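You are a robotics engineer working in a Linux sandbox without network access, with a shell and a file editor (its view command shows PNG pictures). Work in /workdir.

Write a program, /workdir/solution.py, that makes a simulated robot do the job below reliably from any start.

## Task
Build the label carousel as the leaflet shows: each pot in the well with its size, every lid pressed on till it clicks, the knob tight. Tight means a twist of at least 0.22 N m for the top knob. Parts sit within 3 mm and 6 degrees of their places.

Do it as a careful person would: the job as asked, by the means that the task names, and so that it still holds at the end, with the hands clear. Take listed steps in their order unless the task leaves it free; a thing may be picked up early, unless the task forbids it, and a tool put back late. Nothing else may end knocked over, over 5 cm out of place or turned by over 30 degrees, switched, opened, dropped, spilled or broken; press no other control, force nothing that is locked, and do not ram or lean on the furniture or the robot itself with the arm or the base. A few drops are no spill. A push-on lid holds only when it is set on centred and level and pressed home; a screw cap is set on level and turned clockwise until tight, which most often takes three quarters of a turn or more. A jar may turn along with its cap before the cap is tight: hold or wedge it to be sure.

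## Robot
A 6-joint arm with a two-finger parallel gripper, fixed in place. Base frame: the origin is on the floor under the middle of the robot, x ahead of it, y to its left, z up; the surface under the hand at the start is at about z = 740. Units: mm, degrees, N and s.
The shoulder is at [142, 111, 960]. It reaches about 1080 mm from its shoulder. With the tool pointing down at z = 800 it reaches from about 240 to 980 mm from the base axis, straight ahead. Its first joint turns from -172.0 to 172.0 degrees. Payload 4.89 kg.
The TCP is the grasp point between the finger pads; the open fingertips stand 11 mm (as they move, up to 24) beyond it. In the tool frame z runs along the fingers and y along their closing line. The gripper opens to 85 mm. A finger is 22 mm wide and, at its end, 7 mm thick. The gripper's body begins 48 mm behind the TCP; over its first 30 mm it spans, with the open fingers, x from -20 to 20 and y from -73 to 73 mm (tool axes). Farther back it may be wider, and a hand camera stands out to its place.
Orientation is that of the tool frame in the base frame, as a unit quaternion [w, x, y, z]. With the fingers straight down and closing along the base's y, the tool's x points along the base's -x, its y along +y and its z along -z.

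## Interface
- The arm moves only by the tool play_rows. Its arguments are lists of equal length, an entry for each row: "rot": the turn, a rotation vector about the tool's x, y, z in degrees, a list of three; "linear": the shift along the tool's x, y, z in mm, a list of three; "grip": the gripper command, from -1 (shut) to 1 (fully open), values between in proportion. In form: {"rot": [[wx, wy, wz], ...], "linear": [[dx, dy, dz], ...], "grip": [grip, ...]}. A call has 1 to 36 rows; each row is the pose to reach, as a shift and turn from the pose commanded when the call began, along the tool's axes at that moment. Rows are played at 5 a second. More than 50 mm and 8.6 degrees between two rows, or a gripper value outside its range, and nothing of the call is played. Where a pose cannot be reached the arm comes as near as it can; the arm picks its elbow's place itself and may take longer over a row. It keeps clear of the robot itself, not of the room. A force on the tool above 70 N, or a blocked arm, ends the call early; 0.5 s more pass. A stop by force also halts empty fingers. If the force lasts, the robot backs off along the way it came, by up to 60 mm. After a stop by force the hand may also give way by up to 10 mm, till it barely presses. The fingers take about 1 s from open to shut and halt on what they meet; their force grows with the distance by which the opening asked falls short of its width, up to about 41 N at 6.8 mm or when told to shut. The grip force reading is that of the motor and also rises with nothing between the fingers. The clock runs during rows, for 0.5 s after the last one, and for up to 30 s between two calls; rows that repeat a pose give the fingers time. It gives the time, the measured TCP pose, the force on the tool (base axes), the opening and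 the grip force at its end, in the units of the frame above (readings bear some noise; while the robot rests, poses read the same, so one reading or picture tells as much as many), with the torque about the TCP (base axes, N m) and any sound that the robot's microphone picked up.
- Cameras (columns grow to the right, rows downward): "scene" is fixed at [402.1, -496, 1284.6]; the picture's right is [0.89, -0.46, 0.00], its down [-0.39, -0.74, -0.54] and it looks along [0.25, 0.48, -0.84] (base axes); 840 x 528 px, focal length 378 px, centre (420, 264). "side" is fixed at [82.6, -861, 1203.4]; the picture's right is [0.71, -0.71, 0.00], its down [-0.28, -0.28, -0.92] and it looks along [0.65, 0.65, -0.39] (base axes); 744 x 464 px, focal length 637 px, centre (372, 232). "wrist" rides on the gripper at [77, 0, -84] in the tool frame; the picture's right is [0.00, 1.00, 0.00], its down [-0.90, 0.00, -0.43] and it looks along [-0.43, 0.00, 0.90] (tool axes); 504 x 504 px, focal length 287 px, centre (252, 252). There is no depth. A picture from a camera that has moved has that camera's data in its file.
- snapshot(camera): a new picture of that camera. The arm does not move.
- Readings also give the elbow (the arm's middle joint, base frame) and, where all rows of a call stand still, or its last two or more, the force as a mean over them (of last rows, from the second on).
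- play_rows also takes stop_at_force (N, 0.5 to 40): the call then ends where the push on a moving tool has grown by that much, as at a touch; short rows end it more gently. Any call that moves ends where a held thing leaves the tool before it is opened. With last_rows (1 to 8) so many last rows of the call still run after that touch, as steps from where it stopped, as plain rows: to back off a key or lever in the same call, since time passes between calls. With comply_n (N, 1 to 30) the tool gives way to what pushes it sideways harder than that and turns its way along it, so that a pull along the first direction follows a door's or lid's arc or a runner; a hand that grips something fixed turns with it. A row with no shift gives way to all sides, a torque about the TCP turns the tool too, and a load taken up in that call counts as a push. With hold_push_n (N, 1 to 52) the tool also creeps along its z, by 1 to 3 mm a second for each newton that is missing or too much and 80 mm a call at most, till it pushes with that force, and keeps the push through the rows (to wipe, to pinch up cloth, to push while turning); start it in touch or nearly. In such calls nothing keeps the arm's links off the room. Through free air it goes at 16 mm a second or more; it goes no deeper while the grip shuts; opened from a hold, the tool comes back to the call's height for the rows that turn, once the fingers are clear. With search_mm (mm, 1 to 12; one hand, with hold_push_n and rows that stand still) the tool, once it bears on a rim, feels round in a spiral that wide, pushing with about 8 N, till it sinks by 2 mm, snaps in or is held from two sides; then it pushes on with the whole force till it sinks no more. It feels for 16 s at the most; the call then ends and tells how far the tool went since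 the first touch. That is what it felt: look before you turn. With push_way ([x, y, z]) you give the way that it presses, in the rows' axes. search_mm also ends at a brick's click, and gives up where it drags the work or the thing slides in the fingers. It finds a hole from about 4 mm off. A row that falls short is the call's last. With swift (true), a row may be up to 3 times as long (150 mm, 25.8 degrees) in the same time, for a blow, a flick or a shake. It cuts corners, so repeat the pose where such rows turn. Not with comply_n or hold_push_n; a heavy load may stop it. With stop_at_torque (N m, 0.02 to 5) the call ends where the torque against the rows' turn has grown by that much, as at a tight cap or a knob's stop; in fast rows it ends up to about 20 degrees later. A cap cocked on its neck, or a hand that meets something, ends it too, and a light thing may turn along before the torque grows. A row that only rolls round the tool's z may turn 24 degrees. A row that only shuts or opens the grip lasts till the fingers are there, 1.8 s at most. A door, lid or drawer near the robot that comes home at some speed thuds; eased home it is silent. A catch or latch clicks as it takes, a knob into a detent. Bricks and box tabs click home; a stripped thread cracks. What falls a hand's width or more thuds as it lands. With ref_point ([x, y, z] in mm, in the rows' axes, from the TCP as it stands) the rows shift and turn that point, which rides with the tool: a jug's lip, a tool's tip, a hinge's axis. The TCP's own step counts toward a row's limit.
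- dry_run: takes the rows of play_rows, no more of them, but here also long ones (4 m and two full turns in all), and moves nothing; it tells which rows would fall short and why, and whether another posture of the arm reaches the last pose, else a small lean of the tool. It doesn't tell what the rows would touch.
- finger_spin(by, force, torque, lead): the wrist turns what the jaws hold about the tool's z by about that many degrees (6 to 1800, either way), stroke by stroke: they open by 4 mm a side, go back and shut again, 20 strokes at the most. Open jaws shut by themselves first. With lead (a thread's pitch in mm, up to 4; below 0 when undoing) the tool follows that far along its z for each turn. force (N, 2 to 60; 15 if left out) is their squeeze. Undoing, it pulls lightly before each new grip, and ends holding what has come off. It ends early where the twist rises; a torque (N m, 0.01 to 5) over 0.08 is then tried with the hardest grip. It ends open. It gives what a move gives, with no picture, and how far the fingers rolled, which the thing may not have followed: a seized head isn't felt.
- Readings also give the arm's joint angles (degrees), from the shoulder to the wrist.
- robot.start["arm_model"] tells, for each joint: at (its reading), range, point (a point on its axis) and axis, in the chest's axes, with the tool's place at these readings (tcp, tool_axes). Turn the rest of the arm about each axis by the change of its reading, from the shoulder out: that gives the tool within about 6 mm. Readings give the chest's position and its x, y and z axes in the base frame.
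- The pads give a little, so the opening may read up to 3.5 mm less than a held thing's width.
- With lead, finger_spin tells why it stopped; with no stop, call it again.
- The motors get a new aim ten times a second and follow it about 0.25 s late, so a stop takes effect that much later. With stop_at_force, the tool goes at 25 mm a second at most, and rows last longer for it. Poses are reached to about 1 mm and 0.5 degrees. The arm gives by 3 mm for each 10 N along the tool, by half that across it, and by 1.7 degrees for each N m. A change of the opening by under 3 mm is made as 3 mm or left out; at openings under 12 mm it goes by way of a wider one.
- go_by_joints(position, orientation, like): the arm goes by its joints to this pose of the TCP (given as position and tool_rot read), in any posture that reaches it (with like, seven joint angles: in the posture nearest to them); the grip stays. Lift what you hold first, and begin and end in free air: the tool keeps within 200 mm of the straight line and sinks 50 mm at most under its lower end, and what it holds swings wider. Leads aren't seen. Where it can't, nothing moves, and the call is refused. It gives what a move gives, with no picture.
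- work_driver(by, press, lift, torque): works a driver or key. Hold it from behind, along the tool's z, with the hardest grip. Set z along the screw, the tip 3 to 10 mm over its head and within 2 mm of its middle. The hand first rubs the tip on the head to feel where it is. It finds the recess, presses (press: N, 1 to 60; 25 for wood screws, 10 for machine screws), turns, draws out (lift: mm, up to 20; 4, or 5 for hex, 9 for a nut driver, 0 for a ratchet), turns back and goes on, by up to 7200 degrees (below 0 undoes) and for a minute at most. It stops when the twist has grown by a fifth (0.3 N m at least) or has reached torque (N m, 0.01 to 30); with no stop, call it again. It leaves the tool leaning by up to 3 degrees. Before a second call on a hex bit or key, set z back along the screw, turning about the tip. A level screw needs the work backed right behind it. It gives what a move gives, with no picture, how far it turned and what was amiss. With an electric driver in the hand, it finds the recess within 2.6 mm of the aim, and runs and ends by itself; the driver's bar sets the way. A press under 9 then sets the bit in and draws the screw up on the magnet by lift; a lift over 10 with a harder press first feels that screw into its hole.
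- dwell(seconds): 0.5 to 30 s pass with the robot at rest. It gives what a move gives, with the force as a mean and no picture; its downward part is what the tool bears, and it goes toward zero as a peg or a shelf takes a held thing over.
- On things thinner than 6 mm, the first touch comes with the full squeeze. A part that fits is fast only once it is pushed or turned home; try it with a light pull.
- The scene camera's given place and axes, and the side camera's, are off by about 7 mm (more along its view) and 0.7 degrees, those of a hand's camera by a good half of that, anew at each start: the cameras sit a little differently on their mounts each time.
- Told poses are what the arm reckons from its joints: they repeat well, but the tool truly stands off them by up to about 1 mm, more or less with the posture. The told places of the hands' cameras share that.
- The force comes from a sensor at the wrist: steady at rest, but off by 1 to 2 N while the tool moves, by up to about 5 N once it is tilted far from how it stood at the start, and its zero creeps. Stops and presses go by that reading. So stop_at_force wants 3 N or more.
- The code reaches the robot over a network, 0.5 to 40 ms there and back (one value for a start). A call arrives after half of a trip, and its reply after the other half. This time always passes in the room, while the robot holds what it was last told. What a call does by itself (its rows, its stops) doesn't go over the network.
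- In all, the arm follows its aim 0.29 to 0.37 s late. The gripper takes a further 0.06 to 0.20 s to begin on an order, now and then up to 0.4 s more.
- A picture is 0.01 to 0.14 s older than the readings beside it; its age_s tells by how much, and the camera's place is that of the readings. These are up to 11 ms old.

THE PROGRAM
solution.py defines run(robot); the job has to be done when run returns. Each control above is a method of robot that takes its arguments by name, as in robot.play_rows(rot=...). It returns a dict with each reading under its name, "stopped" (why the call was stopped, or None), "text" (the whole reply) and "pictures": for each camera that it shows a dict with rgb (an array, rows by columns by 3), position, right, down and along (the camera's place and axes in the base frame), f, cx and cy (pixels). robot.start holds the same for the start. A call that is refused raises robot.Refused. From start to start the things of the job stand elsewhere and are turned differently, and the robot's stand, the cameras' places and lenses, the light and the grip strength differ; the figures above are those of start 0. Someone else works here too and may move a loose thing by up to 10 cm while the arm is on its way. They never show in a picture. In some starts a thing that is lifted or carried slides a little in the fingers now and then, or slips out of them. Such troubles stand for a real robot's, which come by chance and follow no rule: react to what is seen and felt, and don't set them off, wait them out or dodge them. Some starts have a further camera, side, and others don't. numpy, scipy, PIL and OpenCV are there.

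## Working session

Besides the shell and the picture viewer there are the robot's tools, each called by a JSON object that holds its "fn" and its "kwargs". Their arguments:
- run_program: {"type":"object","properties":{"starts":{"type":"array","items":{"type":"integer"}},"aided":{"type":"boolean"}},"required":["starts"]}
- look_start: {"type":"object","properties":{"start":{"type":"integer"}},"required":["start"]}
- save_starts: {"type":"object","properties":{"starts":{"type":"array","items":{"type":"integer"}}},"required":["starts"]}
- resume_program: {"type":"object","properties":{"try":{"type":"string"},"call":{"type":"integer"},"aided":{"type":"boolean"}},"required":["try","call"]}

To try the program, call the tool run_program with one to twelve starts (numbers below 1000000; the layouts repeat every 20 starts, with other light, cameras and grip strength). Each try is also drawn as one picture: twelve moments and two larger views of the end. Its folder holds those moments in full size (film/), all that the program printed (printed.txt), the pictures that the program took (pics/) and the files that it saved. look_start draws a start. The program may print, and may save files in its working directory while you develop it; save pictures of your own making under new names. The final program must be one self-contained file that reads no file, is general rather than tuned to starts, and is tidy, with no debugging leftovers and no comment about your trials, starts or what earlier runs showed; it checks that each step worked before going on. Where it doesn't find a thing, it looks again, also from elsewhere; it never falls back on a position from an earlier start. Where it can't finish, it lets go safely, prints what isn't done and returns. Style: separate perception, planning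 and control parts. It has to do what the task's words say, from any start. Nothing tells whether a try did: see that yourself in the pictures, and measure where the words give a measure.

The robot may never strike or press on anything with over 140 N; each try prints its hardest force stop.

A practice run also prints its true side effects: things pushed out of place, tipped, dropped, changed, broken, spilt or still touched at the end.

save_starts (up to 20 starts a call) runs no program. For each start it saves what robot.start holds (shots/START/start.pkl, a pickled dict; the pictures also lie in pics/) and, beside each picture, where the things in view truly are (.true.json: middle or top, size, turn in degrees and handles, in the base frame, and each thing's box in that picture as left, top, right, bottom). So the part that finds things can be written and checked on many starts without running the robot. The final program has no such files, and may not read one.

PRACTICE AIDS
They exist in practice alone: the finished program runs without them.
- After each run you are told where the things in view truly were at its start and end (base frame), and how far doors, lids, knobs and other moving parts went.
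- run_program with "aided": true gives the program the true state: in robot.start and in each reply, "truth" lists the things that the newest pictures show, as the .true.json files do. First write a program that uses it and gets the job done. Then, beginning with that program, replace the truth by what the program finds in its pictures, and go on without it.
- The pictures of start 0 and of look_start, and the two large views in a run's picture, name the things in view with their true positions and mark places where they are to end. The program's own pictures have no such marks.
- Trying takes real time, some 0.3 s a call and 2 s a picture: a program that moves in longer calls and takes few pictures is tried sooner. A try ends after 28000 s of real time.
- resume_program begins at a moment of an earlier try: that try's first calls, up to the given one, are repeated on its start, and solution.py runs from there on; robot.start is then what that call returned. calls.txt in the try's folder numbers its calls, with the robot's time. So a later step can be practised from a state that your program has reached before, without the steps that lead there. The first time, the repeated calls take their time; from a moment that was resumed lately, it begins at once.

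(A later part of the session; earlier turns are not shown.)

```bash
cd /workdir && cat src/e_job.py
```

```text
# ======================================================================================
# THE JOB
# ======================================================================================

ATTEMPTS = 7
KNOB_TWIST = 0.36


class Unfinished(Exception):
    """The job cannot be taken any further."""


class Builder:
    def __init__(self, robot):
        self.arm, self.eyes, self.bench = Arm(robot), Eyes(robot), Bench()
        self.calibrated = False
        self.held = None    # the part in the fingers
        self.hold = None    # its pose in the hand's frame
        self.sighted = None  # that pose as the pictures show it
        self.vacated = []   # places where parts have stood
        self.closed = set()  # colours of the pots whose lids have clicked

    # ---------------------------------------------------------------- moving and looking

    def travel(self, goal):
        load = self.held.solids(self.hold) if self.held else ()
        openings = (self.arm.gap,) if self.held else np.linspace(self.arm.gap, self.arm.opening, 5)
        shape = np.unique(np.vstack([hand_shape(opening, load) for opening in openings]).round(), axis=0)
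        route = plan_route(self.arm.aim, goal, shape, self.bench.obstacles(self.held), self.bench.foot)
        self.arm.move(*route, stride=CAREFUL if self.held else QUICK)

    def picture(self):
        picture = self.eyes.hand_picture(self.arm.pose, self.arm.gap)
        if self.held is not None:
            self.held.pose = compose(picture.hand_pose(), self.hold)
        return picture

    def look_from(self, view):
        self.travel(view)
        return self.picture()

    def spot_foot(self):
        """A first, rough sighting of the foot: by the fixed cameras, else by turning the hand camera."""
        def pictures():
            yield from self.eyes.fixed_pictures()
            start = self.arm.aim
            for turn in (0.0, -70.0, 70.0, 140.0):
                self.arm.move(compose(turned_to(start, arm_heading(start) + turn), np.array([0, 0, 0, 0, 0, -20.0])))
                yield self.picture()

        for picture in pictures():
            sighting = find_plate(picture, FOOT_OUTLINE, FOOT_PLATE, TABLE_Z, ARM_AXIS, 1000.0, foot_solids)
            if sighting is not None and sighting.support > FAIR_SUPPORT:
                return pose_at([*sighting.pose[:2], TABLE_Z], sighting.pose[3])
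        raise Setback("the foot is not to be seen")

    def find_foot(self):
        """Finds the foot, and with it how the hand camera sits on its mount."""
        self.eyes.forget_calibration()
        self.bench.foot = self.spot_foot()
        first = self.look_from(view_of(self.bench.foot, self.bench.foot[3], 260.0))
        if not self.bench.search_carousel(first):
            raise Setback("the foot is not where it was seen")
        pictures = [first] + [self.look_from(view) for view in calibration_views(self.bench.foot)]
        sighting = self.eyes.calibrate(pictures, self.bench.foot)
        if min(fit([p], FOOT_OUTLINE, sighting.pose, (0.3, 0.3, 0, 0, 0, 0), foot_solids(sighting.pose), (2,)).support
               for p in pictures) < FAIR_SUPPORT:
            raise Setback("the pictures of the foot do not agree")
        self.bench.foot, self.calibrated = sighting.pose, True

    def survey(self):
        for view in survey_views(self.bench.foot):
            picture = self.look_from(view)
            self.bench.update(picture)
            if self.bench.lid_tray is None:
                self.bench.find_lid_tray(picture)
            if all(part.pose is not None for part in self.bench.parts):
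                return

    def find_carousel(self):
        if self.held is None:
            self.arm.opening = FULL_OPENING
        for turn, height in ((0.0, 170.0), (-50.0, 230.0), (50.0, 230.0)):
            top = raised(self.bench.foot, self.bench.top_plate()[2])
            picture = self.look_from(view_of(top, top[3] + turn, height))
            if self.bench.track_carousel(picture) or self.bench.search_carousel(picture):
                return
        raise Setback("the carousel is not to be seen")

    def sightings(self, part):
        """Looks for a part from ever new places; gives each picture that shows it."""
        bench = self.bench
        levels = bench.table + np.array([4.0, 16.0, 28.0, 42.0, 54.0, 72.0, 84.0, 100.0, 112.0])
        for view in search_views(bench.foot if part.pose is None else part.pose, bench.foot):
            picture = self.look_from(view)
            part.sure = False
            bench.update(picture)
            if part.sure or bench.search(picture, part, levels, 7.0, 10.0):
                yield picture

    # ---------------------------------------------------------------- taking and setting down

    def pick(self, part, wanted_turn):
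        """Takes a part between the fingers, without lifting it yet."""
        failed_turns = []
        for overview in self.sightings(part):
            grasp = self.hover_over(part, overview, wanted_turn, failed_turns)
            if grasp is None:
                continue
            if self.close_on(part, grasp):
                return
            failed_turns.append(grasp.pose[3])
            self.arm.set_opening(grasp.opening)
            self.arm.move(grasp.hover)
        raise Setback(f"the {part} could not be {'taken' if failed_turns else 'found'}")

    def hover_over(self, part, overview, wanted_turn, failed_turns):
        """Looks at a part from just over it; gives the grasp that fits what is seen there, or None."""
        for _ in range(2):
            planned_for = part.pose
            grasp = plan_grasp(part, self.bench.obstacles(part), wanted_turn, failed_turns)
            if grasp is None:
                return None
            self.arm.opening = grasp.opening
            if not self.bench.measure([overview, self.look_from(grasp.hover)], part):
                return None
            change = part.pose - planned_for
            if np.all(np.abs(change) < (3.0, 3.0, 4.0, 3.0, 2.0, 2.0)):
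                shift = change * (1, 1, 1, 0, 0, 0)
                return Grasp(grasp.pose + shift, grasp.opening, grasp.hover + shift)
        return None

    def close_fingers(self, part, *corners):
        """Goes down round a part and grips it; True if the fingers find its width."""
        if self.arm.feel_to(*corners, stride=SLOW):
            return False
        width = 2 * part.kind.radius
        self.arm.set_opening(width - part.kind.squeeze)
        return self.arm.grips(width)

    def close_on(self, part, grasp):
        if not self.close_fingers(part, grasp.hover, grasp.pose):
            return False
        picture = self.picture()
        hand = picture.hand_pose()
        settled = fit([picture], part.outline, part.pose, part.spread(3), reaches=(8, 4, 2))
        if settled.support > FAIR_SUPPORT:
            part.pose = settled.pose
        if part.kind is not TIER:
            part.pose = turned_to(part.pose, hand[3])
        self.held, self.hold = part, compose(inverse(hand), part.pose)
        self.sighted = pose_in_hand(picture, part, self.hold).pose
        if tilt_of(part.pose) == 0.0 and part.pose[2] <= self.bench.table + TRAY_FLOOR:
            self.vacated.append(part.pose)
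        return True

    def holds(self):
        return self.held is not None and self.arm.grips(2 * self.held.kind.radius)

    def require_hold(self):
        if not self.holds():
            raise Setback(f"the {self.held} has slipped out")

    def check_hold(self, picture):
        """Looks at the held part; True if it has slid in the fingers."""
        self.require_hold()
        sighting = pose_in_hand(picture, self.held, self.sighted)
        if sighting.support < 0.35 or shift_in_picture(picture.in_hand(), self.held.outline, self.sighted, sighting.pose) < 1.3:
            return False
        self.hold, self.sighted = self.hold + sighting.pose - self.sighted, sighting.pose
        return True

    def hand_for(self, pose):
        return compose(pose, inverse(self.hold))

    def height_over(self, pose):
        return compose(self.arm.pose, self.hold)[2] - pose[2]

    def bring_over(self, seat, height):
        """Carries the held part over a seat on the carousel, till a look shows that neither has moved."""
        for _ in range(4):
            foot = self.bench.foot
            picture = self.look_from(self.hand_for(raised(compose(foot, seat), height)))
            slid = self.check_hold(picture)
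            if self.held.kind is not TIER and not self.bench.track_carousel(picture):
                self.find_carousel()
                self.travel(self.hand_for(raised(compose(self.bench.foot, seat), height)))
            if not slid and level_distance(foot, self.bench.foot) < 2.0:
                return

    def lower_onto(self, pose, tolerance, feel_round):
        """Lowers the held part till it bears; True if that is at the height of the pose."""
        if not self.arm.bear_down(raised(self.hand_for(pose), -8.0)):
            return False
        self.require_hold()
        if feel_round and tolerance < self.height_over(pose):
            self.arm.push(8.0, 5, search_mm=3)
        return self.height_over(pose) < tolerance

    def release(self):
        part, self.held = self.held, None
        part.pose = compose(self.arm.pose, self.hold)
        self.arm.set_opening(2 * (part.kind.radius + part.kind.slack))
        self.arm.move(raised(self.arm.aim, part.kind.height - part.kind.grip_height + 12.0))

    def put_aside(self):
        part = self.held
        part.pose = compose(self.arm.pose, self.hold)
        place = spare_place(part, self.vacated, self.bench.obstacles(part))
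        if place is None:
            raise Unfinished(f"there is no room to put the {part} down")
        place = turned_to(place, part.pose[3])
        self.check_hold(self.look_from(self.hand_for(raised(place, 20.0))))
        self.arm.feel_to(self.hand_for(raised(place, -7.0)))
        self.release()
        part.pose = place

    def take(self, part, turn):
        """Picks a part so that it sits straight in the hand; one at the edge of the reach is first brought nearer."""
        self.pick(part, turn)
        if tilt_of(self.hold) > 8.0:
            self.put_aside()
            self.pick(part, turn)

    def touch_top(self, top):
        """Feels with the shut fingers for a top just under the hand; gives how much higher it is than expected."""
        touching = turned_to(raised(top, fingertip_depth(0.0)), self.arm.aim[3])
        self.arm.move(raised(touching, 12.0))
        self.arm.set_opening(0.0)
        self.arm.feel_to(raised(touching, -6.0))
        return self.arm.pose[2] - touching[2]

    def inspect(self, part, seat, height=90.0):
        """Looks at a part that was set in, and books it as built in if it sits right."""
        bench = self.bench
        for turn in (0.0, -40.0, 40.0):
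            picture = self.look_from(view_of(compose(bench.foot, seat), bench.foot[3] + seat[3] + turn, height))
            if part.kind is not TIER:
                bench.track_carousel(picture)
            place, solids = compose(bench.foot, seat), bench.solids(part, sure_only=True)
            sighting = fit([picture], part.outline, place, part.spread(3, 3, 4), solids, (6, 3, 2))
            if sighting.support > FAIR_SUPPORT and abs(sighting.pose[2] - place[2]) < 3.0 and tilt_of(sighting.pose) < 5.0:
                upright = fit([picture], part.outline, pose_at([*sighting.pose[:2], place[2]], sighting.pose[3]),
                              part.spread(2), solids, (3, 2)).pose
                if level_distance(upright, place) < 3.0:
                    part.pose, part.sure, part.seat = upright, True, compose(inverse(bench.foot), upright)
                    return
        raise Setback(f"the {part} does not sit in its place")

    # ---------------------------------------------------------------- the leaflet's steps

    @staticmethod
    def well_seat(colour):
        """A well in the foot's frame, turned as the hand has to be to clear the post or the knob."""
        if colour in LOWER_WELLS:
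            return pose_at(well_offset(LOWER_WELLS.index(colour)) + FOOT_PLATE * UP)
        index = UPPER_WELLS.index(colour)
        return pose_at(well_offset(index) + (TIER_SEAT + TIER_PLATE) * UP, -45.0 if index % 2 else 45.0)

    def set_in(self, part, seat, hover, tolerance):
        self.take(part, self.bench.foot[3] + seat[3])
        for attempt in range(3):
            self.bring_over(seat, hover)
            if self.lower_onto(compose(self.bench.foot, seat), tolerance, feel_round=attempt > 0):
                return
        raise Setback(f"the {part} does not go in")

    def set_pot(self, colour):
        pot, seat = self.bench.pots[colour], self.well_seat(colour)
        self.set_in(pot, seat, WELL_DEPTH + ROOM_BELOW, 4.5)
        self.release()
        self.inspect(pot, seat)

    def close_pot(self, colour):
        bench = self.bench
        if colour not in self.closed:
            lid = min((lid for lid in bench.lids if lid.seat is None),
                      key=lambda lid: (lid.sure, np.inf if lid.pose is None else level_distance(lid.pose, ARM_AXIS)))
            seat = turned_to(raised(bench.pots[colour].seat, LID_SEAT), self.well_seat(colour)[3])
            self.arm.heard = ""
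            self.set_in(lid, seat, 20.0, 4.0)
            self.release()
            if not self.press_lid(compose(bench.foot, seat)):
                lid.sure = False
                raise Setback("the lid did not click")
            lid.pose, lid.seat = compose(bench.foot, seat), seat
            self.closed.add(colour)
        self.find_carousel()

    def press_lid(self, place):
        """Presses on a lid with the shut fingers, harder each time; True once it has clicked."""
        arm = self.arm
        self.touch_top(raised(place, LID.height))
        for force in (28.0, 40.0, 52.0):
            arm.push(force, 6)
            if "snap" in arm.heard:
                break
        arm.move(raised(arm.aim, 15.0))
        return "snap" in arm.heard

    def set_tier(self):
        seat = pose_at(TIER_SEAT * UP)
        self.set_in(self.bench.tier, seat, STUD_TOP - TIER_SEAT + ROOM_BELOW, 2.5)
        self.release()
        self.inspect(self.bench.tier, seat, 150.0)

    def set_collar(self):
        seat = pose_at(COLLAR_SEAT * UP)
        self.set_in(self.bench.collar, seat, STUD_TOP - COLLAR_SEAT + ROOM_BELOW, 3.0)
        self.release()
        self.inspect(self.bench.collar, seat)

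    def screw_knob(self):
        bench, arm, knob = self.bench, self.arm, self.bench.knob
        if knob.seat is None:
            self.set_in(knob, pose_at(THREAD_START * UP), 18.0, 2.2)
            self.held, knob.seat = None, pose_at(KNOB_SEAT * UP)
            arm.roll_down(150.0)
        else:
            self.grip_knob()
        tight = any(arm.spin(720, KNOB_TWIST) for _ in range(6))
        too_high = self.touch_top(raised(compose(bench.foot, knob.seat), KNOB.height))
        arm.move(raised(arm.aim, 15.0))
        if not tight or abs(too_high) > 3.0:
            raise Setback("the knob is not tight on the collar")
        self.find_carousel()

    def grip_knob(self):
        """Takes hold of the knob again where it sits on the stud."""
        knob = self.bench.knob
        knob.pose = compose(self.bench.foot, raised(knob.seat, 3.0))
        grasp = grasp_pose(knob, knob.pose[3], 0.0)
        self.arm.opening = 2 * (KNOB.radius + KNOB.slack)
        self.travel(raised(grasp, 35.0))
        if not self.close_fingers(knob, grasp):
            knob.seat, knob.sure = None, False
            raise Setback("the knob is not on the stud")

    def recover(self):
        """Brings the hand up and empties it, and looks whether the carousel still stands where it did."""
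        arm, part = self.arm, self.held
        if part is not None and not self.holds():
            part.pose = pose_at([*compose(arm.pose, self.hold)[:2], self.bench.table])
            part.sure, self.held = False, None
        if self.held is not None:
            self.put_aside()
        if self.calibrated:
            self.find_carousel()

    def persist(self, name, step):
        for attempt in range(ATTEMPTS):
            try:
                if attempt:
                    self.recover()
                return step()
            except Setback as setback:
                print(f"{name}: {setback}")
        raise Unfinished(f"{ATTEMPTS} attempts failed")

    def steps(self):
        def pots_and_lids(colours):
            return ([(f"{colour} pot", partial(self.set_pot, colour)) for colour in colours]
                    + [(f"lid of the {colour} pot", partial(self.close_pot, colour)) for colour in colours])
        return ([("finding the foot", self.find_foot), ("finding the parts", self.survey)]
                + pots_and_lids(("blue", "green", "red", "yellow"))
                + [("upper tier", self.set_tier), ("collar", self.set_collar), ("knob", self.screw_knob)]
                + pots_and_lids(("pink", "purple", "teal", "orange")))

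    def withdraw(self):
        """Puts down what is held and takes the hand well clear."""
        if self.held is not None:
            self.recover()
        self.arm.move(within_reach(raised(self.arm.aim, max(TABLE_Z + 260.0 - self.arm.aim[2], 0.0))))


def run(robot):
    builder = Builder(robot)
    steps = builder.steps()
    try:
        while steps:
            builder.persist(*steps[0])
            steps.pop(0)
    except (Unfinished, robot.Refused) as reason:
        print(f"Stopped: {reason}. Not done: {', '.join(name for name, _ in steps)}.")
    else:
        print("The carousel is built.")
    try:
        builder.withdraw()
    except (Setback, Unfinished, robot.Refused) as reason:
        print(f"The hand could not withdraw: {reason}.")
```

```bash
cd /workdir && ls runs/018_start25 runs/018_start25/film | head -40; cat dev/v.py; cat dev/off.py; cat dev/trace.py
```

```text
runs/018_start25:
calls.txt
film
film.png
log.txt
pics
pics.pkl
printed.txt
solution.py

runs/018_start25/film:
00_0s.png
01_23s.png
02_48s.png
03_77s.png
04_101s.png
05_132s.png
06_175s.png
07_229s.png
08_297s.png
09_382s.png
10_476s.png
11_588s.png
# v.py run scale cols n... : pictures with the believed parts drawn (env PLAIN=1: nothing drawn, CROP)
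exec(open('/workdir/dev/off.py').read())
R=records(sys.argv[1]); S=float(sys.argv[2]); ims=[]; ns=[int(n) for n in sys.argv[4:]]
crop=tuple(map(int,os.environ['CROP'].split(','))) if 'CROP' in os.environ else None
for n in ns:
    p,b=revive(R[n]); items=[]
    if not os.environ.get('PLAIN'):
        o,_,h=b.top_plate(); items=[(o,raised(b.foot,h),b.solids())]
        for i,q in enumerate(b.parts):
            if i==R[n]['held']: items.append((q.outline,compose(p.hand_pose(),R[n]['hold'])))
            elif q.pose is not None: items.append((q.outline,q.pose,b.solids(q)))
    ims.append(draw(p,items,S,crop))
sheet(ims,int(sys.argv[3]),labels=ns)
import pickle,json,glob,time,sys,os
exec(''.join(open(f'/workdir/src/{n}.py').read() for n in 'a_head b_perception b_world c_planning d_control e_job'.split()))
np.set_printoptions(precision=2,suppress=True,linewidth=200)
def qR(q): return Rotation.from_quat([q[1],q[2],q[3],q[0]]).as_matrix()
def rundir(r): return sorted(glob.glob(f'/workdir/runs/{int(r):03d}_*'))[0] if str(r).isdigit() else r
def records(r):
    f=open(rundir(r)+'/pics.pkl','rb'); out={}
    while True:
        try: d=pickle.load(f)
        except EOFError: return out
        out[d['n']]=d
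def revive(d,lens=None):
    if lens is None: lens=Lens(); lens.gains=d['gains']; lens.mount=d['mount'].copy()
    data=dict(d['data']); data['rgb']=cv2.imdecode(data['rgb'],1)
    p=Picture(data,lens,d['on_hand'],d['opening']); b=Bench(); b.foot=d['foot']; b.lid_tray=d['tray']
    for part,(pose,sure,seat) in zip(b.parts,d['parts']): part.pose,part.sure,part.seat=pose,sure,seat
    p.number=d['n']
    return p,b
def draw(pic,items=(),S=2,crop=None,mask=False):
    im=cv2.resize(pic.raw,None,fx=S,fy=S,interpolation=cv2.INTER_CUBIC).copy()
    if mask:
        m=cv2.resize(pic.image('free'),None,fx=S,fy=S,interpolation=cv2.INTER_NEAREST)==0; im[m,0]=np.clip(im[m,0].astype(int)+50,0,255)
    for it in items:
        o,pose=it[:2]; sol=it[2] if len(it)>2 else ()
        m=match_edges(pic,o,pose,2,sol); ax=axes_of(pose); P=pose[:3]+o.points@ax.T; px=pic.project(P)
        sh=facing(o,P,o.outward@ax.T,pic.camera()[0])&~hidden(P,pic.camera()[0],sol); good=np.zeros(len(P),bool); good[m.index[np.abs(edge_errors(pic,o,pose,m))<1.2]]=True
        for p,g in zip(px[sh],good[sh]):
            if np.abs(p).max()<5000: cv2.circle(im,tuple(np.round(((p+.5)*S-.5)*16).astype(int).tolist()),16,(0,255,0) if g else (255,0,255),-1,cv2.LINE_AA,4)
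    if crop: im=im[int(crop[1]*S):int(crop[3]*S),int(crop[0]*S):int(crop[2]*S)]
    return np.ascontiguousarray(im)
def sheet(ims,cols,out='/workdir/tmp/a.png',labels=None):
    H=max(i.shape[0] for i in ims);W=max(i.shape[1] for i in ims)
    ims=[cv2.copyMakeBorder(i,0,H-i.shape[0],0,W-i.shape[1],0) for i in ims]
    for i,l in zip(ims,labels or []): cv2.putText(i,str(l),(4,14),0,.5,(255,255,0),1)
    while len(ims)%cols: ims.append(ims[0]*0)
    cv2.imwrite(out,np.vstack([np.hstack(ims[i:i+cols]) for i in range(0,len(ims),cols)])[...,::-1])


# ---- development tracing (not part of the final program)
import time as _time, pickle as _pickle, sys as _sys, traceback as _tb
np.set_printoptions(precision=1, suppress=True, linewidth=220)
_log = open("log.txt", "w")
_state = {"n": 0, "calls": 0, "clock": 0.0, "b": None}
def _say(*a):
    print(f"[{_state['calls']:3d} {_state['clock']:6.1f}]", *a, file=_log, flush=True)
_rng, _dropped = np.random.default_rng(), set()
class _Proxy:
    def __init__(s, r): s._r = r; s.start = r.start; s.Refused = r.Refused
    def __getattr__(s, name):
        f = getattr(s._r, name)
        def call(**kw):
            b = _state["b"]; chance = globals().get("DROP", {}).get(b.held.kind.name, 0) if b and b.held else 0
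            if name == "play_rows" and len(kw) == 3 and len(kw["rot"]) >= 6 and b.held not in _dropped and _rng.random() < chance:
                _dropped.add(b.held); k = _rng.integers(1, len(kw["rot"]) - 2); g = kw["grip"][0]
                r = f(rot=kw["rot"][:k + 2], linear=kw["linear"][:k + 2], grip=[g] * k + [min(g + 0.4, 1)] * 2)
                r = f(rot=[[0, 0, 0]], linear=[[0, 0, 0]], grip=[g]); r["stopped"] = "test drop"; _state["calls"] += 2
                _say("PRINT DROPPED", b.held, r["position"]); return r
            try: r = f(**kw)
            except s.Refused as e:
                _say("REFUSED", name, e); raise
            _state["calls"] += 1
            if name == "snapshot":
                _say("  snap", kw["camera"]); return r
            _state["clock"] = r["clock"]
            w, x, y, z = r["tool_rot"]
            p = pose_from(r["position"], Rotation.from_quat([x, y, z, w]).as_matrix() @ POINTING_DOWN)
            extra = [l[:150] for l in r["text"].split("\n") if not l.startswith(("clock", "position", "tool_rot", "wrist_force", "mean force", "ft_torque", "finger_gap", "gripper_force", "joint", "elbow", "chest"))]
            opt = {k: v for k, v in kw.items() if k not in ("rot", "linear", "grip")}
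            _say(f"  {name[:4]} n{len(kw.get('rot', []))}", opt or "", p, "F", r.get("mean force", r["wrist_force"]), "Tz", r["ft_torque"][2], "gap", r["finger_gap"], r["gripper_force"], *extra)
            return r
        return call
def _wrap(owner, name, show):
    f = getattr(owner, name) if not isinstance(owner, dict) else owner[name]
    def g(*a, **k):
        t = _time.process_time(); r = f(*a, **k); m = show(r, *a, **k)
        if m is not None: _say(name, m, f"({_time.process_time() - t:.1f}s)")
        return r
    owner.__setitem__(name, g) if isinstance(owner, dict) else setattr(owner, name, g)
def _fitshow(r, pics, outline, pose, spread, *a, **k):
    caller = _sys._getframe(2).f_code.co_name
    if caller in ("update", "search", "<listcomp>", "find_upright", "find_lid_tray"): return None
    return f"<{caller}> pics{[getattr(p, 'number', '') for p in pics]} {r.pose} d{r.pose - pose} s{r.support:.2f}"
_wrap(globals(), "fit", _fitshow)
def _picshow(r, eyes, hand, opening):
    r.number = _state["calls"]; b = _state["b"]
    _pickle.dump(dict(n=r.number, data=dict(rgb=cv2.imencode(".png", r.raw)[1], position=r.told_eye, right=r.told_axes[:, 0], down=r.told_axes[:, 1], along=r.told_axes[:, 2], f=r.focal, cx=r.centre[0] + .5, cy=r.centre[1] + .5), on_hand=r.on_hand, opening=opening, gains=r.lens.gains, mount=r.lens.mount, foot=b.bench.foot, parts=[(p.pose, p.sure, p.seat) for p in b.bench.parts], held=None if b.held is None else b.bench.parts.index(b.held), hold=b.hold, tray=b.bench.lid_tray), _pics); _pics.flush()
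_pics = open("pics.pkl", "wb")
_wrap(Eyes, "hand_picture", _picshow)
_wrap(Eyes, "calibrate", lambda r, e, *a: f"mount {np.round(e.lenses['wrist'].mount, 2).tolist()} gains {np.round(e.lenses['wrist'].gains * 255, 2).tolist()}")
_wrap(Bench, "search", lambda r, b, pic, part, levels, *a: f"{part} {part.pose} levels {len(levels)}" if r else (f"{part} NOT FOUND wide" if len(levels) > 1 else None))
_wrap(Bench, "update", lambda r, b, pic: "unsure: " + ",".join(str(p) for p in b.loose() if not p.sure))
_wrap(Bench, "find_lid_tray", lambda r, b, pic: f"{b.lid_tray}")
_wrap(globals(), "plan_grasp", lambda r, part, obst, *a: f"{part} at {part.pose} -> {r and r.pose} open {r and r.opening} room {r and round(room_at(r.pose, hand_shape(r.opening), obst), 1)}")
_wrap(Builder, "close_on", lambda r, b, part, *a: f"{part} {r} hold {b.hold}")
_wrap(Builder, "check_hold", lambda r, b, pic: f"SLID hold {b.hold}" if r else None)
_wrap(Builder, "height_over", lambda r, b, pose: f"{r:.1f} off {compose(b.arm.pose, b.hold)[:2] - pose[:2]}")
_wrap(Builder, "inspect", lambda r, b, part, seat, *a: f"{part} seat {part.seat} off {part.seat[:2] - seat[:2]}")
_wrap(Builder, "touch_top", lambda r, b, top: f"{r:.1f}")
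_persist, _init, _run, _print = Builder.persist, Builder.__init__, run, print
def _p(self, name, step):
    _say("=====", name); _persist(self, name, step)
    if name == globals().get("STOP_AFTER"): raise Unfinished("trial ends")
def _i(self, robot): _init(self, robot); _state["b"] = self
Builder.persist, Builder.__init__ = _p, _i
def print(*a, **k):
    _print(*a, **k)
    if "file" not in k: _say("PRINT", *a)
def run(robot):
    try: _run(_Proxy(robot))
    except Exception: _say(_tb.format_exc()); raise
    _print("clock", _state["clock"], "calls", _state["calls"], "cpu", round(_time.process_time()))
```

```bash
cd /workdir && PLAIN=1 python dev/v.py runs/018_start25 1.3 3 69 71 73 && cp tmp/a.png tmp/a1.png; grep -n "DROPPED" runs/018_start27/log.txt runs/018_start26/log.txt runs/018_start28/log.txt; sed -n '/DROPPED red/,+14p' runs/018_start27/log.txt | cut -c1-170
```

```text
runs/018_start27/log.txt:78:[ 31   53.2] PRINT DROPPED blue pot [49.4, 624.9, 834.6]
runs/018_start27/log.txt:174:[ 79  126.2] PRINT DROPPED red pot [147.6, 509.1, 838.0]
runs/018_start26/log.txt:142:[ 64  101.6] PRINT DROPPED red pot [579.1, -77.9, 838.3]
runs/018_start26/log.txt:263:[129  196.3] PRINT DROPPED lid [563.4, -528.1, 826.8]
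runs/018_start26/log.txt:336:[168  254.4] PRINT DROPPED lid [642.3, -509.9, 840.4]
runs/018_start26/log.txt:394:[202  304.9] PRINT DROPPED lid [546.7, -352.7, 840.8]
runs/018_start26/log.txt:554:[294  609.2] PRINT DROPPED pink pot [668.3, -389.9, 867.9]
runs/018_start28/log.txt:83:[ 35   57.1] PRINT DROPPED blue pot [125.6, 677.8, 833.5]
runs/018_start28/log.txt:342:[178  269.0] PRINT DROPPED lid [749.9, 515.5, 832.9]
runs/018_start28/log.txt:405:[214  319.0] PRINT DROPPED tier [427.4, 680.2, 921.0]
runs/018_start28/log.txt:528:[282  587.0] PRINT DROPPED pink pot [426.6, 618.9, 867.8]
[ 79  126.2] PRINT DROPPED red pot [147.6, 509.1, 838.0]
[ 79  126.2] PRINT red pot: the move was stopped (test drop)
[ 80  132.8]   play n9  [339.6 448.3 909.2  94.6   0.2   0.1] F [0.21, 0.15, -0.52] Tz 0.0 gap 84.8 0.0
[ 81  132.8]   snap wrist
[ 81  132.8] fit <track_carousel> pics[81] [335.3 506.1 739.8  94.4   0.    0. ] d[ 0.1 -0.3  0.  -0.1  0.   0. ] s0.78 (0.0s)
[ 82  135.0]   play n7  [152.2 462.  890.2  94.6   0.2   0.1] F [-0.45, 0.25, -0.71] Tz 0.0 gap 84.8 0.1
[ 83  135.0]   snap wrist
[ 83  135.0] search yellow pot [ 79.2 583.5 743.9   0.    0.    0. ] levels 1 (0.3s)
[ 83  135.0] update unsure: red pot (0.7s)
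[ 83  135.0] search red pot NOT FOUND wide (3.2s)
[ 84  141.7]   play n10  [ 87.8 467.4 940.1  34.3   0.1  -0.1] F [-0.21, 0.23, -0.75] Tz 0.01 gap 85.1 0.1
[ 85  141.7]   snap wrist
[ 85  141.7] update unsure: red pot (0.4s)
[ 85  141.7] search red pot NOT FOUND wide (3.2s)
[ 86  149.3]   play n16  [208.8 466.7 939.3 144.4   0.1   0.2] F [-0.26, 0.64, -0.86] Tz 0.01 gap 84.8 0.1
```

View /workdir/tmp/a1.png

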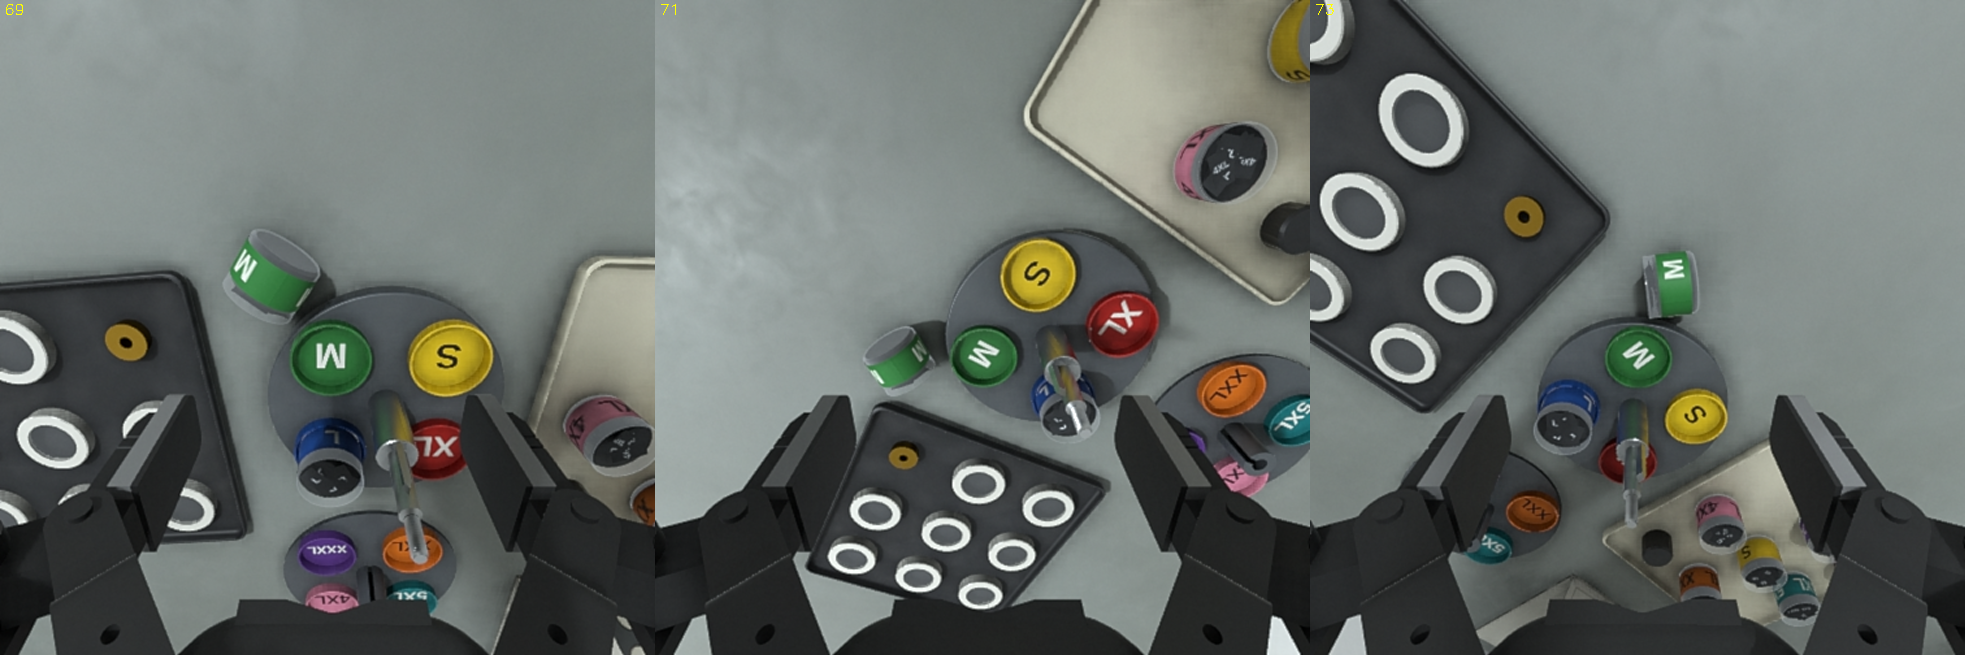

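```bash
cd /workdir && PLAIN=1 python dev/v.py runs/018_start27 1.0 2 83 85 && cp tmp/a.png tmp/a1.png; sed -n '/DROPPED pink/,+32p' runs/018_start26/log.txt | cut -c1-150 | grep -v play;  sed -n '/DROPPED pink/,+32p' runs/018_start28/log.txt | cut -c1-150 | grep -v play; grep -n "snap wrist" runs/018_start21/log.txt | sed -n '88,100p'; sed -n '/\[365 /,+8p' runs/018_start21/log.txt | cut -c1-420
```

```text
[294  609.2] PRINT DROPPED pink pot [668.3, -389.9, 867.9]
[294  609.2] PRINT pink pot: the move was stopped (test drop)
[296  616.5]   snap wrist
[296  616.5] fit <track_carousel> pics[296] [ 588.8 -389.6  805.7    4.3    0.     0. ] d[ 0.1 -0.   0.   0.1  0.   0. ] s0.90 (0.0s)
[298  618.3]   snap wrist
[298  618.3] search pink pot [ 753.9 -470.6  745.6    0.     0.     0. ] levels 1 (0.3s)
[298  618.3] update unsure:  (0.3s)
[298  618.3] plan_grasp pink pot at [ 753.9 -470.6  745.6    0.     0.     0. ] -> [ 753.9 -470.6  783.2  -40.7    0.     0. ] open 60.0 room 69.1 (0.
[300  621.3]   snap wrist
[300  621.3] fit <measure> pics[298, 300] [ 754.5 -470.5  744.2    0.     1.1    1.2] d[ 0.5  0.2 -1.4  0.   1.1  1.2] s0.73 (0.0s)
[300  621.3] fit <measure> pics[298, 300] [ 755.  -471.   744.2    0.     0.     0. ] d[ 0.6 -0.5  0.   0.   0.   0. ] s0.72 (0.0s)
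[300  621.3] fit <measure> pics[300] [ 755.  -471.   744.2    0.     0.     0. ] d[-0.  0.  0.  0.  0.  0.] s0.73 (0.0s)
[303  625.8]   snap wrist
[303  625.8] fit <close_on> pics[303] [ 754.9 -471.2  744.2    0.     0.     0. ] d[-0.1 -0.3  0.   0.   0.   0. ] s0.76 (0.0s)
[303  625.8] fit <pose_in_hand> pics[303] [ -1.3  -0.6 -36.4   0.    0.1   0.7] d[-1.  -0.1  1.4  0.  -0.1  0.8] s0.78 (0.0s)
[303  625.8] close_on pink pot True hold [ -0.3  -0.5 -37.8   0.    0.2  -0.1] (0.1s)
[305  629.5]   snap wrist
[305  629.5] fit <pose_in_hand> pics[305] [ -0.5  -0.7 -38.5   0.    0.1   1.2] d[ 0.8 -0.1 -2.1  0.  -0.   0.5] s0.55 (0.0s)
[305  629.5] check_hold SLID hold [  0.5  -0.6 -39.9   0.    0.2   0.4] (0.0s)
[305  629.5] fit <track_carousel> pics[305] [ 588.6 -389.6  805.7    4.3    0.     0. ] d[-0.1 -0.1  0.   0.1  0.   0. ] s0.81 (0.0s)
[307  631.7]   snap wrist
[307  631.7] fit <pose_in_hand> pics[307] [ -0.1  -0.7 -40.1   0.    0.1   1.7] d[ 0.4  0.  -1.6  0.  -0.   0.6] s0.56 (0.0s)
[307  631.7] fit <track_carousel> pics[307] [ 588.9 -389.7  805.7    4.3    0.     0. ] d[ 0.2 -0.1  0.   0.   0.   0. ] s0.81 (0.0s)
[282  587.0] PRINT DROPPED pink pot [426.6, 618.9, 867.8]
[282  587.0] PRINT pink pot: the move was stopped (test drop)
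[284  594.9]   snap wrist
[284  594.9] fit <track_carousel> pics[284] [426.7 538.8 805.   91.6   0.    0. ] d[ 0.1 -0.1  0.  -0.   0.   0. ] s0.89 (0.0s)
[286  596.6]   snap wrist
[286  596.6] update unsure: pink pot (0.3s)
[286  596.6] search pink pot NOT FOUND wide (2.2s)
[288  602.1]   snap wrist
[288  602.1] search pink pot [370.9 810.3 744.3   0.    0.    0. ] levels 1 (0.3s)
[288  602.1] update unsure:  (0.3s)
[288  602.1] plan_grasp pink pot at [370.9 810.3 744.3   0.    0.    0. ] -> [370.9 810.3 781.9  46.6   0.    0. ] open 60.0 room 100.0 (0.1s)
[290  605.4]   snap wrist
[290  605.4] fit <measure> pics[288, 290] [371.2 811.3 742.1   0.   -1.9   0.7] d[ 0.3  1.  -2.2  0.  -1.9  0.7] s0.70 (0.0s)
[290  605.4] fit <measure> pics[288, 290] [371.1 811.6 743.5   0.    0.    0. ] d[-0.1  0.2  0.   0.   0.   0. ] s0.69 (0.0s)
[290  605.4] fit <measure> pics[290] [371.1 811.8 743.5   0.    0.    0. ] d[-0.   0.2  0.   0.   0.   0. ] s0.71 (0.0s)
[293  609.6]   snap wrist
[293  609.6] fit <close_on> pics[293] [370.8 811.9 743.5   0.    0.    0. ] d[-0.3  0.1  0.   0.   0.   0. ] s0.75 (0.0s)
[293  609.6] fit <pose_in_hand> pics[293] [ -1.    0.4 -36.7  -0.   -0.4   0.7] d[-0.9 -0.1  1.3  0.  -0.2  0.5] s0.78 (0.0s)
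[293  609.6] close_on pink pot True hold [ -0.1   0.4 -38.   -0.   -0.3   0.1] (0.1s)
[295  613.9]   snap wrist
[295  613.9] fit <pose_in_hand> pics[295] [ -0.    0.3 -39.4  -0.   -0.5   1.6] d[ 1.  -0.1 -2.7  0.  -0.1  0.9] s0.59 (0.0s)
[295  613.9] check_hold SLID hold [  0.9   0.3 -40.7  -0.   -0.3   1. ] (0.0s)
[295  613.9] fit <track_carousel> pics[295] [426.8 539.1 805.   91.6   0.    0. ] d[0.2 0.2 0.  0.  0.  0. ] s0.86 (0.0s)
[297  616.0]   snap wrist
[297  616.0] fit <pose_in_hand> pics[297] [  0.3   0.2 -39.9  -0.   -0.6   1.5] d[ 0.3 -0.1 -0.6  0.  -0.1 -0.1] s0.52 (0.0s)
499:[248  425.7]   snap wrist
503:[250  430.7]   snap wrist
508:[252  434.1]   snap wrist
513:[254  437.7]   snap wrist
518:[256  442.4]   snap wrist
523:[258  446.4]   snap wrist
528:[260  451.5]   snap wrist
533:[262  455.1]   snap wrist
537:[264  459.2]   snap wrist
541:[266  463.8]   snap wrist
545:[268  468.1]   snap wrist
550:[270  473.8]   snap wrist
553:[272  476.4]   snap wrist
[365  683.0]   snap wrist
[365  683.0] update unsure: lid (0.4s)
[365  683.0] search lid NOT FOUND wide (2.8s)
[366  688.9]   play n10  [683.1 -23.9 944.6 -65.3  -0.1  -0.1] F [-0.89, -1.49, -0.99] Tz -0.01 gap 85.2 0.2
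[367  688.9]   snap wrist
[367  688.9] search lid [ 533.8 -338.8  744.8    0.     0.     0. ] levels 1 (0.3s)
[367  688.9] update unsure:  (0.4s)
[367  688.9] plan_grasp lid at [ 533.8 -338.8  744.8    0.     0.     0. ] -> [ 533.8 -338.8  767.9   39.9    0.     0. ] open 63.0 room -53.5 (0.1s)
[368  693.6]   play n20  [ 533.5 -340.   819.3   40.    -0.1   -0. ] F [-2.5, 0.1, 4.5] Tz 0.02 gap 63.2 0.0 stops so far: 1, the hardest at 70 N stopped in row 19: the force on the tool passed its limit at 70 N (the readings are from after the stop); the commanded pose is now the measured one
```

View /workdir/tmp/a1.png

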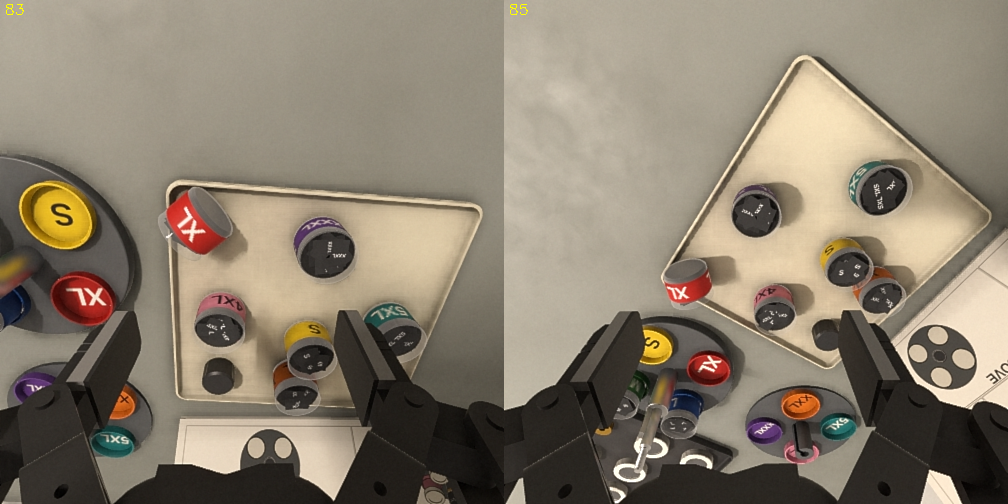

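```bash
cd /workdir && PLAIN=1 python dev/v.py runs/018_start26 1.0 3 298 300 303 && cp tmp/a.png tmp/a1.png; sed -n '/lid \[488.8/,+22p' runs/018_start21/log.txt | cut -c1-170;  PLAIN=1 python dev/v.py runs/018_start21 1.0 3 181 183 185 && cp tmp/a.png tmp/a2.png
```

```text
[179  270.4] PRINT DROPPED lid [488.8, -395.0, 840.1]
[179  270.4] PRINT lid of the yellow pot: the move was stopped (test drop)
[180  275.3]   play n5  [ 486.5 -324.9  910.8   -5.     0.5    0.2] F [-0.21, -0.73, 0.37] Tz 0.0 gap 85.2 0.0
[181  275.3]   snap wrist
[181  275.3] fit <track_carousel> pics[181] [ 544.  -330.4  739.8   -5.2    0.     0. ] d[-0.4 -0.1  0.  -0.1  0.   0. ] s0.75 (0.0s)
[182  276.9]   play n4  [ 442.7 -391.2  889.9   -5.     0.1    0.2] F [-0.74, -1.29, 0.45] Tz 0.01 gap 85.2 0.0
[183  276.9]   snap wrist
[183  276.9] search lid [ 536.8 -265.9  744.     0.     0.     0. ] levels 1 (0.3s)
[183  276.9] update unsure:  (0.4s)
[183  276.9] plan_grasp lid at [ 536.8 -265.9  744.     0.     0.     0. ] -> [ 536.8 -265.9  767.2  -80.1    0.     0. ] open 63.0 room -23.5 (0.1s)
[184  281.7]   play n15  [ 531.8 -266.7  802.1  -80.3   -0.6    2.5] F [-18.18, 2.05, 37.41] Tz -0.24 gap 68.3 21.0
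[185  281.7]   snap wrist
[185  281.7] fit <measure> pics[183, 185] [ 537.5 -265.5  743.8    0.    -2.5   -1.1] d[ 0.7  0.4 -0.2  0.  -2.5 -1.1] s0.22 (0.0s)
[185  281.7] fit <measure> pics[183, 185] [ 536.8 -265.7  743.8    0.     0.     0. ] d[-0.7 -0.2  0.   0.   0.   0. ] s0.23 (0.0s)
[185  281.7] fit <measure> pics[185] [ 536.6 -265.6  743.8    0.     0.     0. ] d[-0.2  0.1  0.   0.   0.   0. ] s0.03 (0.0s)
[186  284.1]   play n8  [ 457.4 -328.3  923.2  -65.     0.3   -2.7] F [-0.3, -0.77, 0.1] Tz 0.01 gap 62.7 0.0
[187  284.1]   snap wrist
[187  284.1] update unsure: lid (0.3s)
[187  284.1] search lid [ 518.1 -290.6  755.8    0.     0.1   -0.5] levels 9 (2.6s)
[187  284.1] plan_grasp lid at [ 518.1 -290.6  755.8    0.     0.1   -0.5] -> [ 517.9 -290.7  779.    -5.1    0.1   -0.5] open 63.0 room -0.1 (0.1s)
[188  290.4]   play n13  [ 516.4 -290.3  800.2   -5.     0.3   -0.5] F [-0.15, -1.09, 0.55] Tz 0.01 gap 62.7 0.1
[189  290.4]   snap wrist
[189  290.4] fit <measure> pics[187, 189] [ 518.1 -290.6  755.8    0.     0.     0. ] d[ 0.  -0.   0.   0.  -0.1  0.5] s0.70 (0.0s)
```

View /workdir/tmp/a1.png

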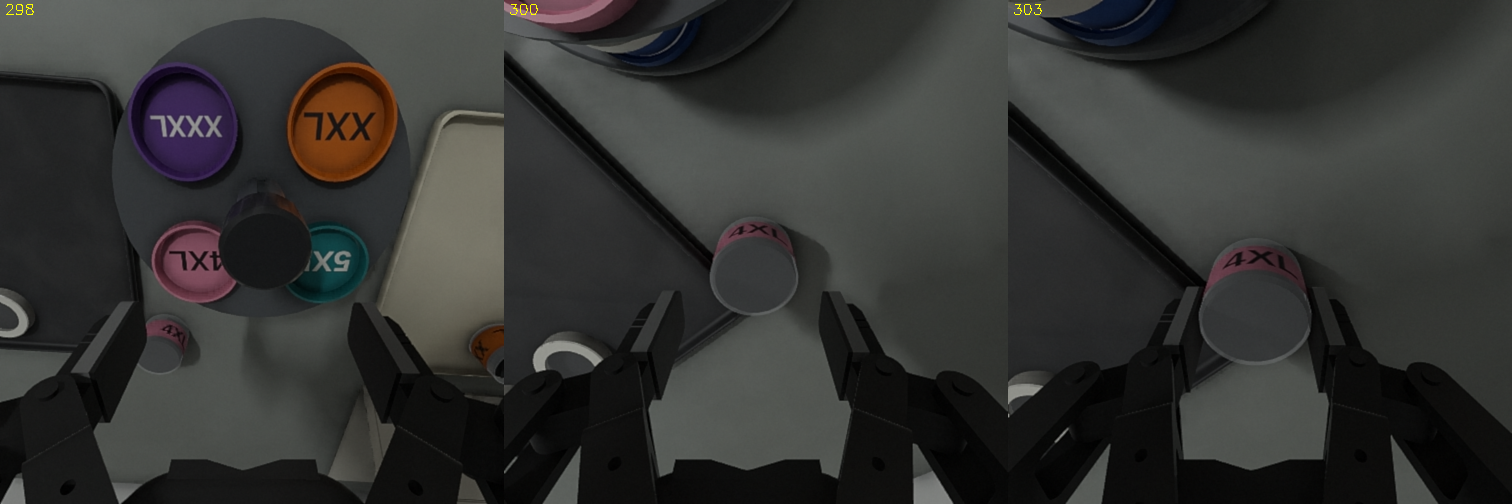

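View /workdir/tmp/a2.png

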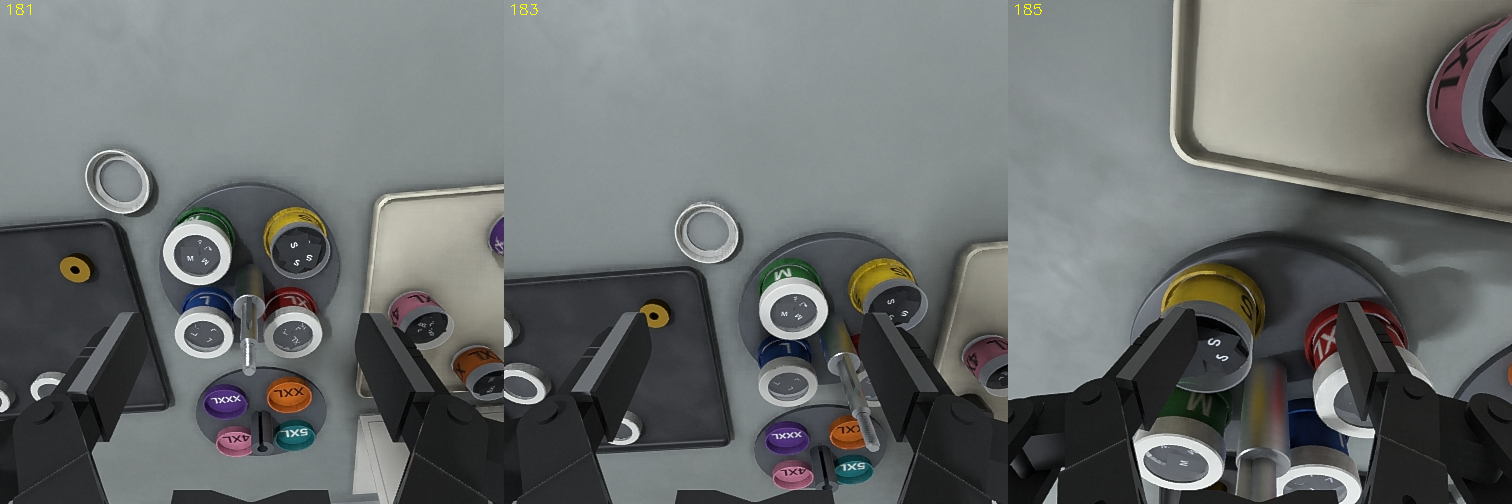

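```bash
cd /workdir && python - <<'E'
import pickle,glob,pprint
d=pickle.load(open(sorted(glob.glob('shots/*/start.pkl'))[0],'rb'))
pprint.pprint(d['arm_model'],width=200)
E
for r in 014 015 017; do grep -H "SLID" runs/${r}_*/log.txt | grep -v "hold \[ *-\?[0-9.]* *-\?[0-9.]* *-3[5-9]" | cut -c6-130; done | head -40; cat dev/ed.py
```

```text
{'at': [-36.58, -12.76, 0.0, 122.2, 109.49, 90.03, -36.55],
 'axis': [[0.0, 0.0, 1.0], [0.5959, 0.803, 0.0], [0.0, 0.0, 0.0], [0.5959, 0.803, 0.0], [-0.5959, -0.803, 0.0], [-0.803, 0.5959, -0.0009], [0.0004, -0.0009, -1.0]],
 'point': [[60.0, 0.0, 0.0], [142.2, 110.8, 0.0], [142.2, 110.8, 0.0], [-11.2, 61.6, 414.5], [285.6, -158.7, 284.0], [361.3, -56.7, 284.0], [441.6, -116.4, 184.1]],
 'range': [[-170.0, 170.0], [-95.0, 112.0], [0.0, 0.0], [2.0, 164.0], [-66.0, 273.0], [-170.0, 170.0], [-175.0, 175.0]],
 'slides': [False, False, False, False, False, False, False],
 'tcp': [441.7, -116.5, 42.1],
 'tool_axes': [[-1.0, 0.0004, -0.0004], [0.0004, 1.0, -0.0009], [0.0004, -0.0009, -1.0]]}
014_start23/log.txt:[250  544.0] check_hold SLID hold [ -0.5  -0.2 -34.9   0.    0.1  -0.8] (0.0s)
014_start23/log.txt:[376  731.0] check_hold SLID hold [ -0.1  -0.4 -28.4  -0.    0.4   0.2] (0.0s)
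014_start24/log.txt:[ 68  109.2] check_hold SLID hold [ -1.1   0.  -41.8   0.   -0.2  -0.7] (0.0s)
014_start24/log.txt:[402  776.5] check_hold SLID hold [ -2.6   0.3 -26.1  -0.   -0.   -0. ] (0.0s)
015_start29/log.txt:[253  553.5] check_hold SLID hold [ -0.4  -0.4 -41.2   0.    0.1  -0.6] (0.0s)
015_start29/log.txt:[378  734.5] check_hold SLID hold [ -0.4  -0.5 -26.5   0.   -0.1   1.1] (0.0s)
017_start33/log.txt:[196  289.7] check_hold SLID hold [ -0.   -0.5 -43.9  -1.1   0.2   0.7] (0.0s)
017_start36/log.txt:[313  638.4] check_hold SLID hold [ -0.3   0.1 -41.6   0.   -0.3   0.1] (0.0s)
017_start38/log.txt:[270  566.7] check_hold SLID hold [ -0.5  -0.  -34.8   0.    0.1  -1.2] (0.0s)
017_start39/log.txt:[269  558.6] check_hold SLID hold [ -1.5   0.5 -34.8   0.    0.3  -0.6] (0.0s)
017_start41/log.txt:[194  277.6] check_hold SLID hold [  0.4  -0.1 -42.5   6.6  -0.1   0.4] (0.0s)
017_start41/log.txt:[251  527.8] check_hold SLID hold [ -0.7  -0.2 -40.   -0.   -0.3  -0. ] (0.0s)
def sub(path, old, new):
    s=open(path).read(); assert s.count(old)==1, (path, old[:60], s.count(old)); open(path,'w').write(s.replace(old,new))
def between(path, first, last, new):
    s=open(path).read(); a=s.index(first); b=s.index(last,a); open(path,'w').write(s[:a]+new+s[b:])
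H,P,W,L,C,J=('/workdir/src/'+n+'.py' for n in 'a_head b_perception b_world c_planning d_control e_job'.split())
```

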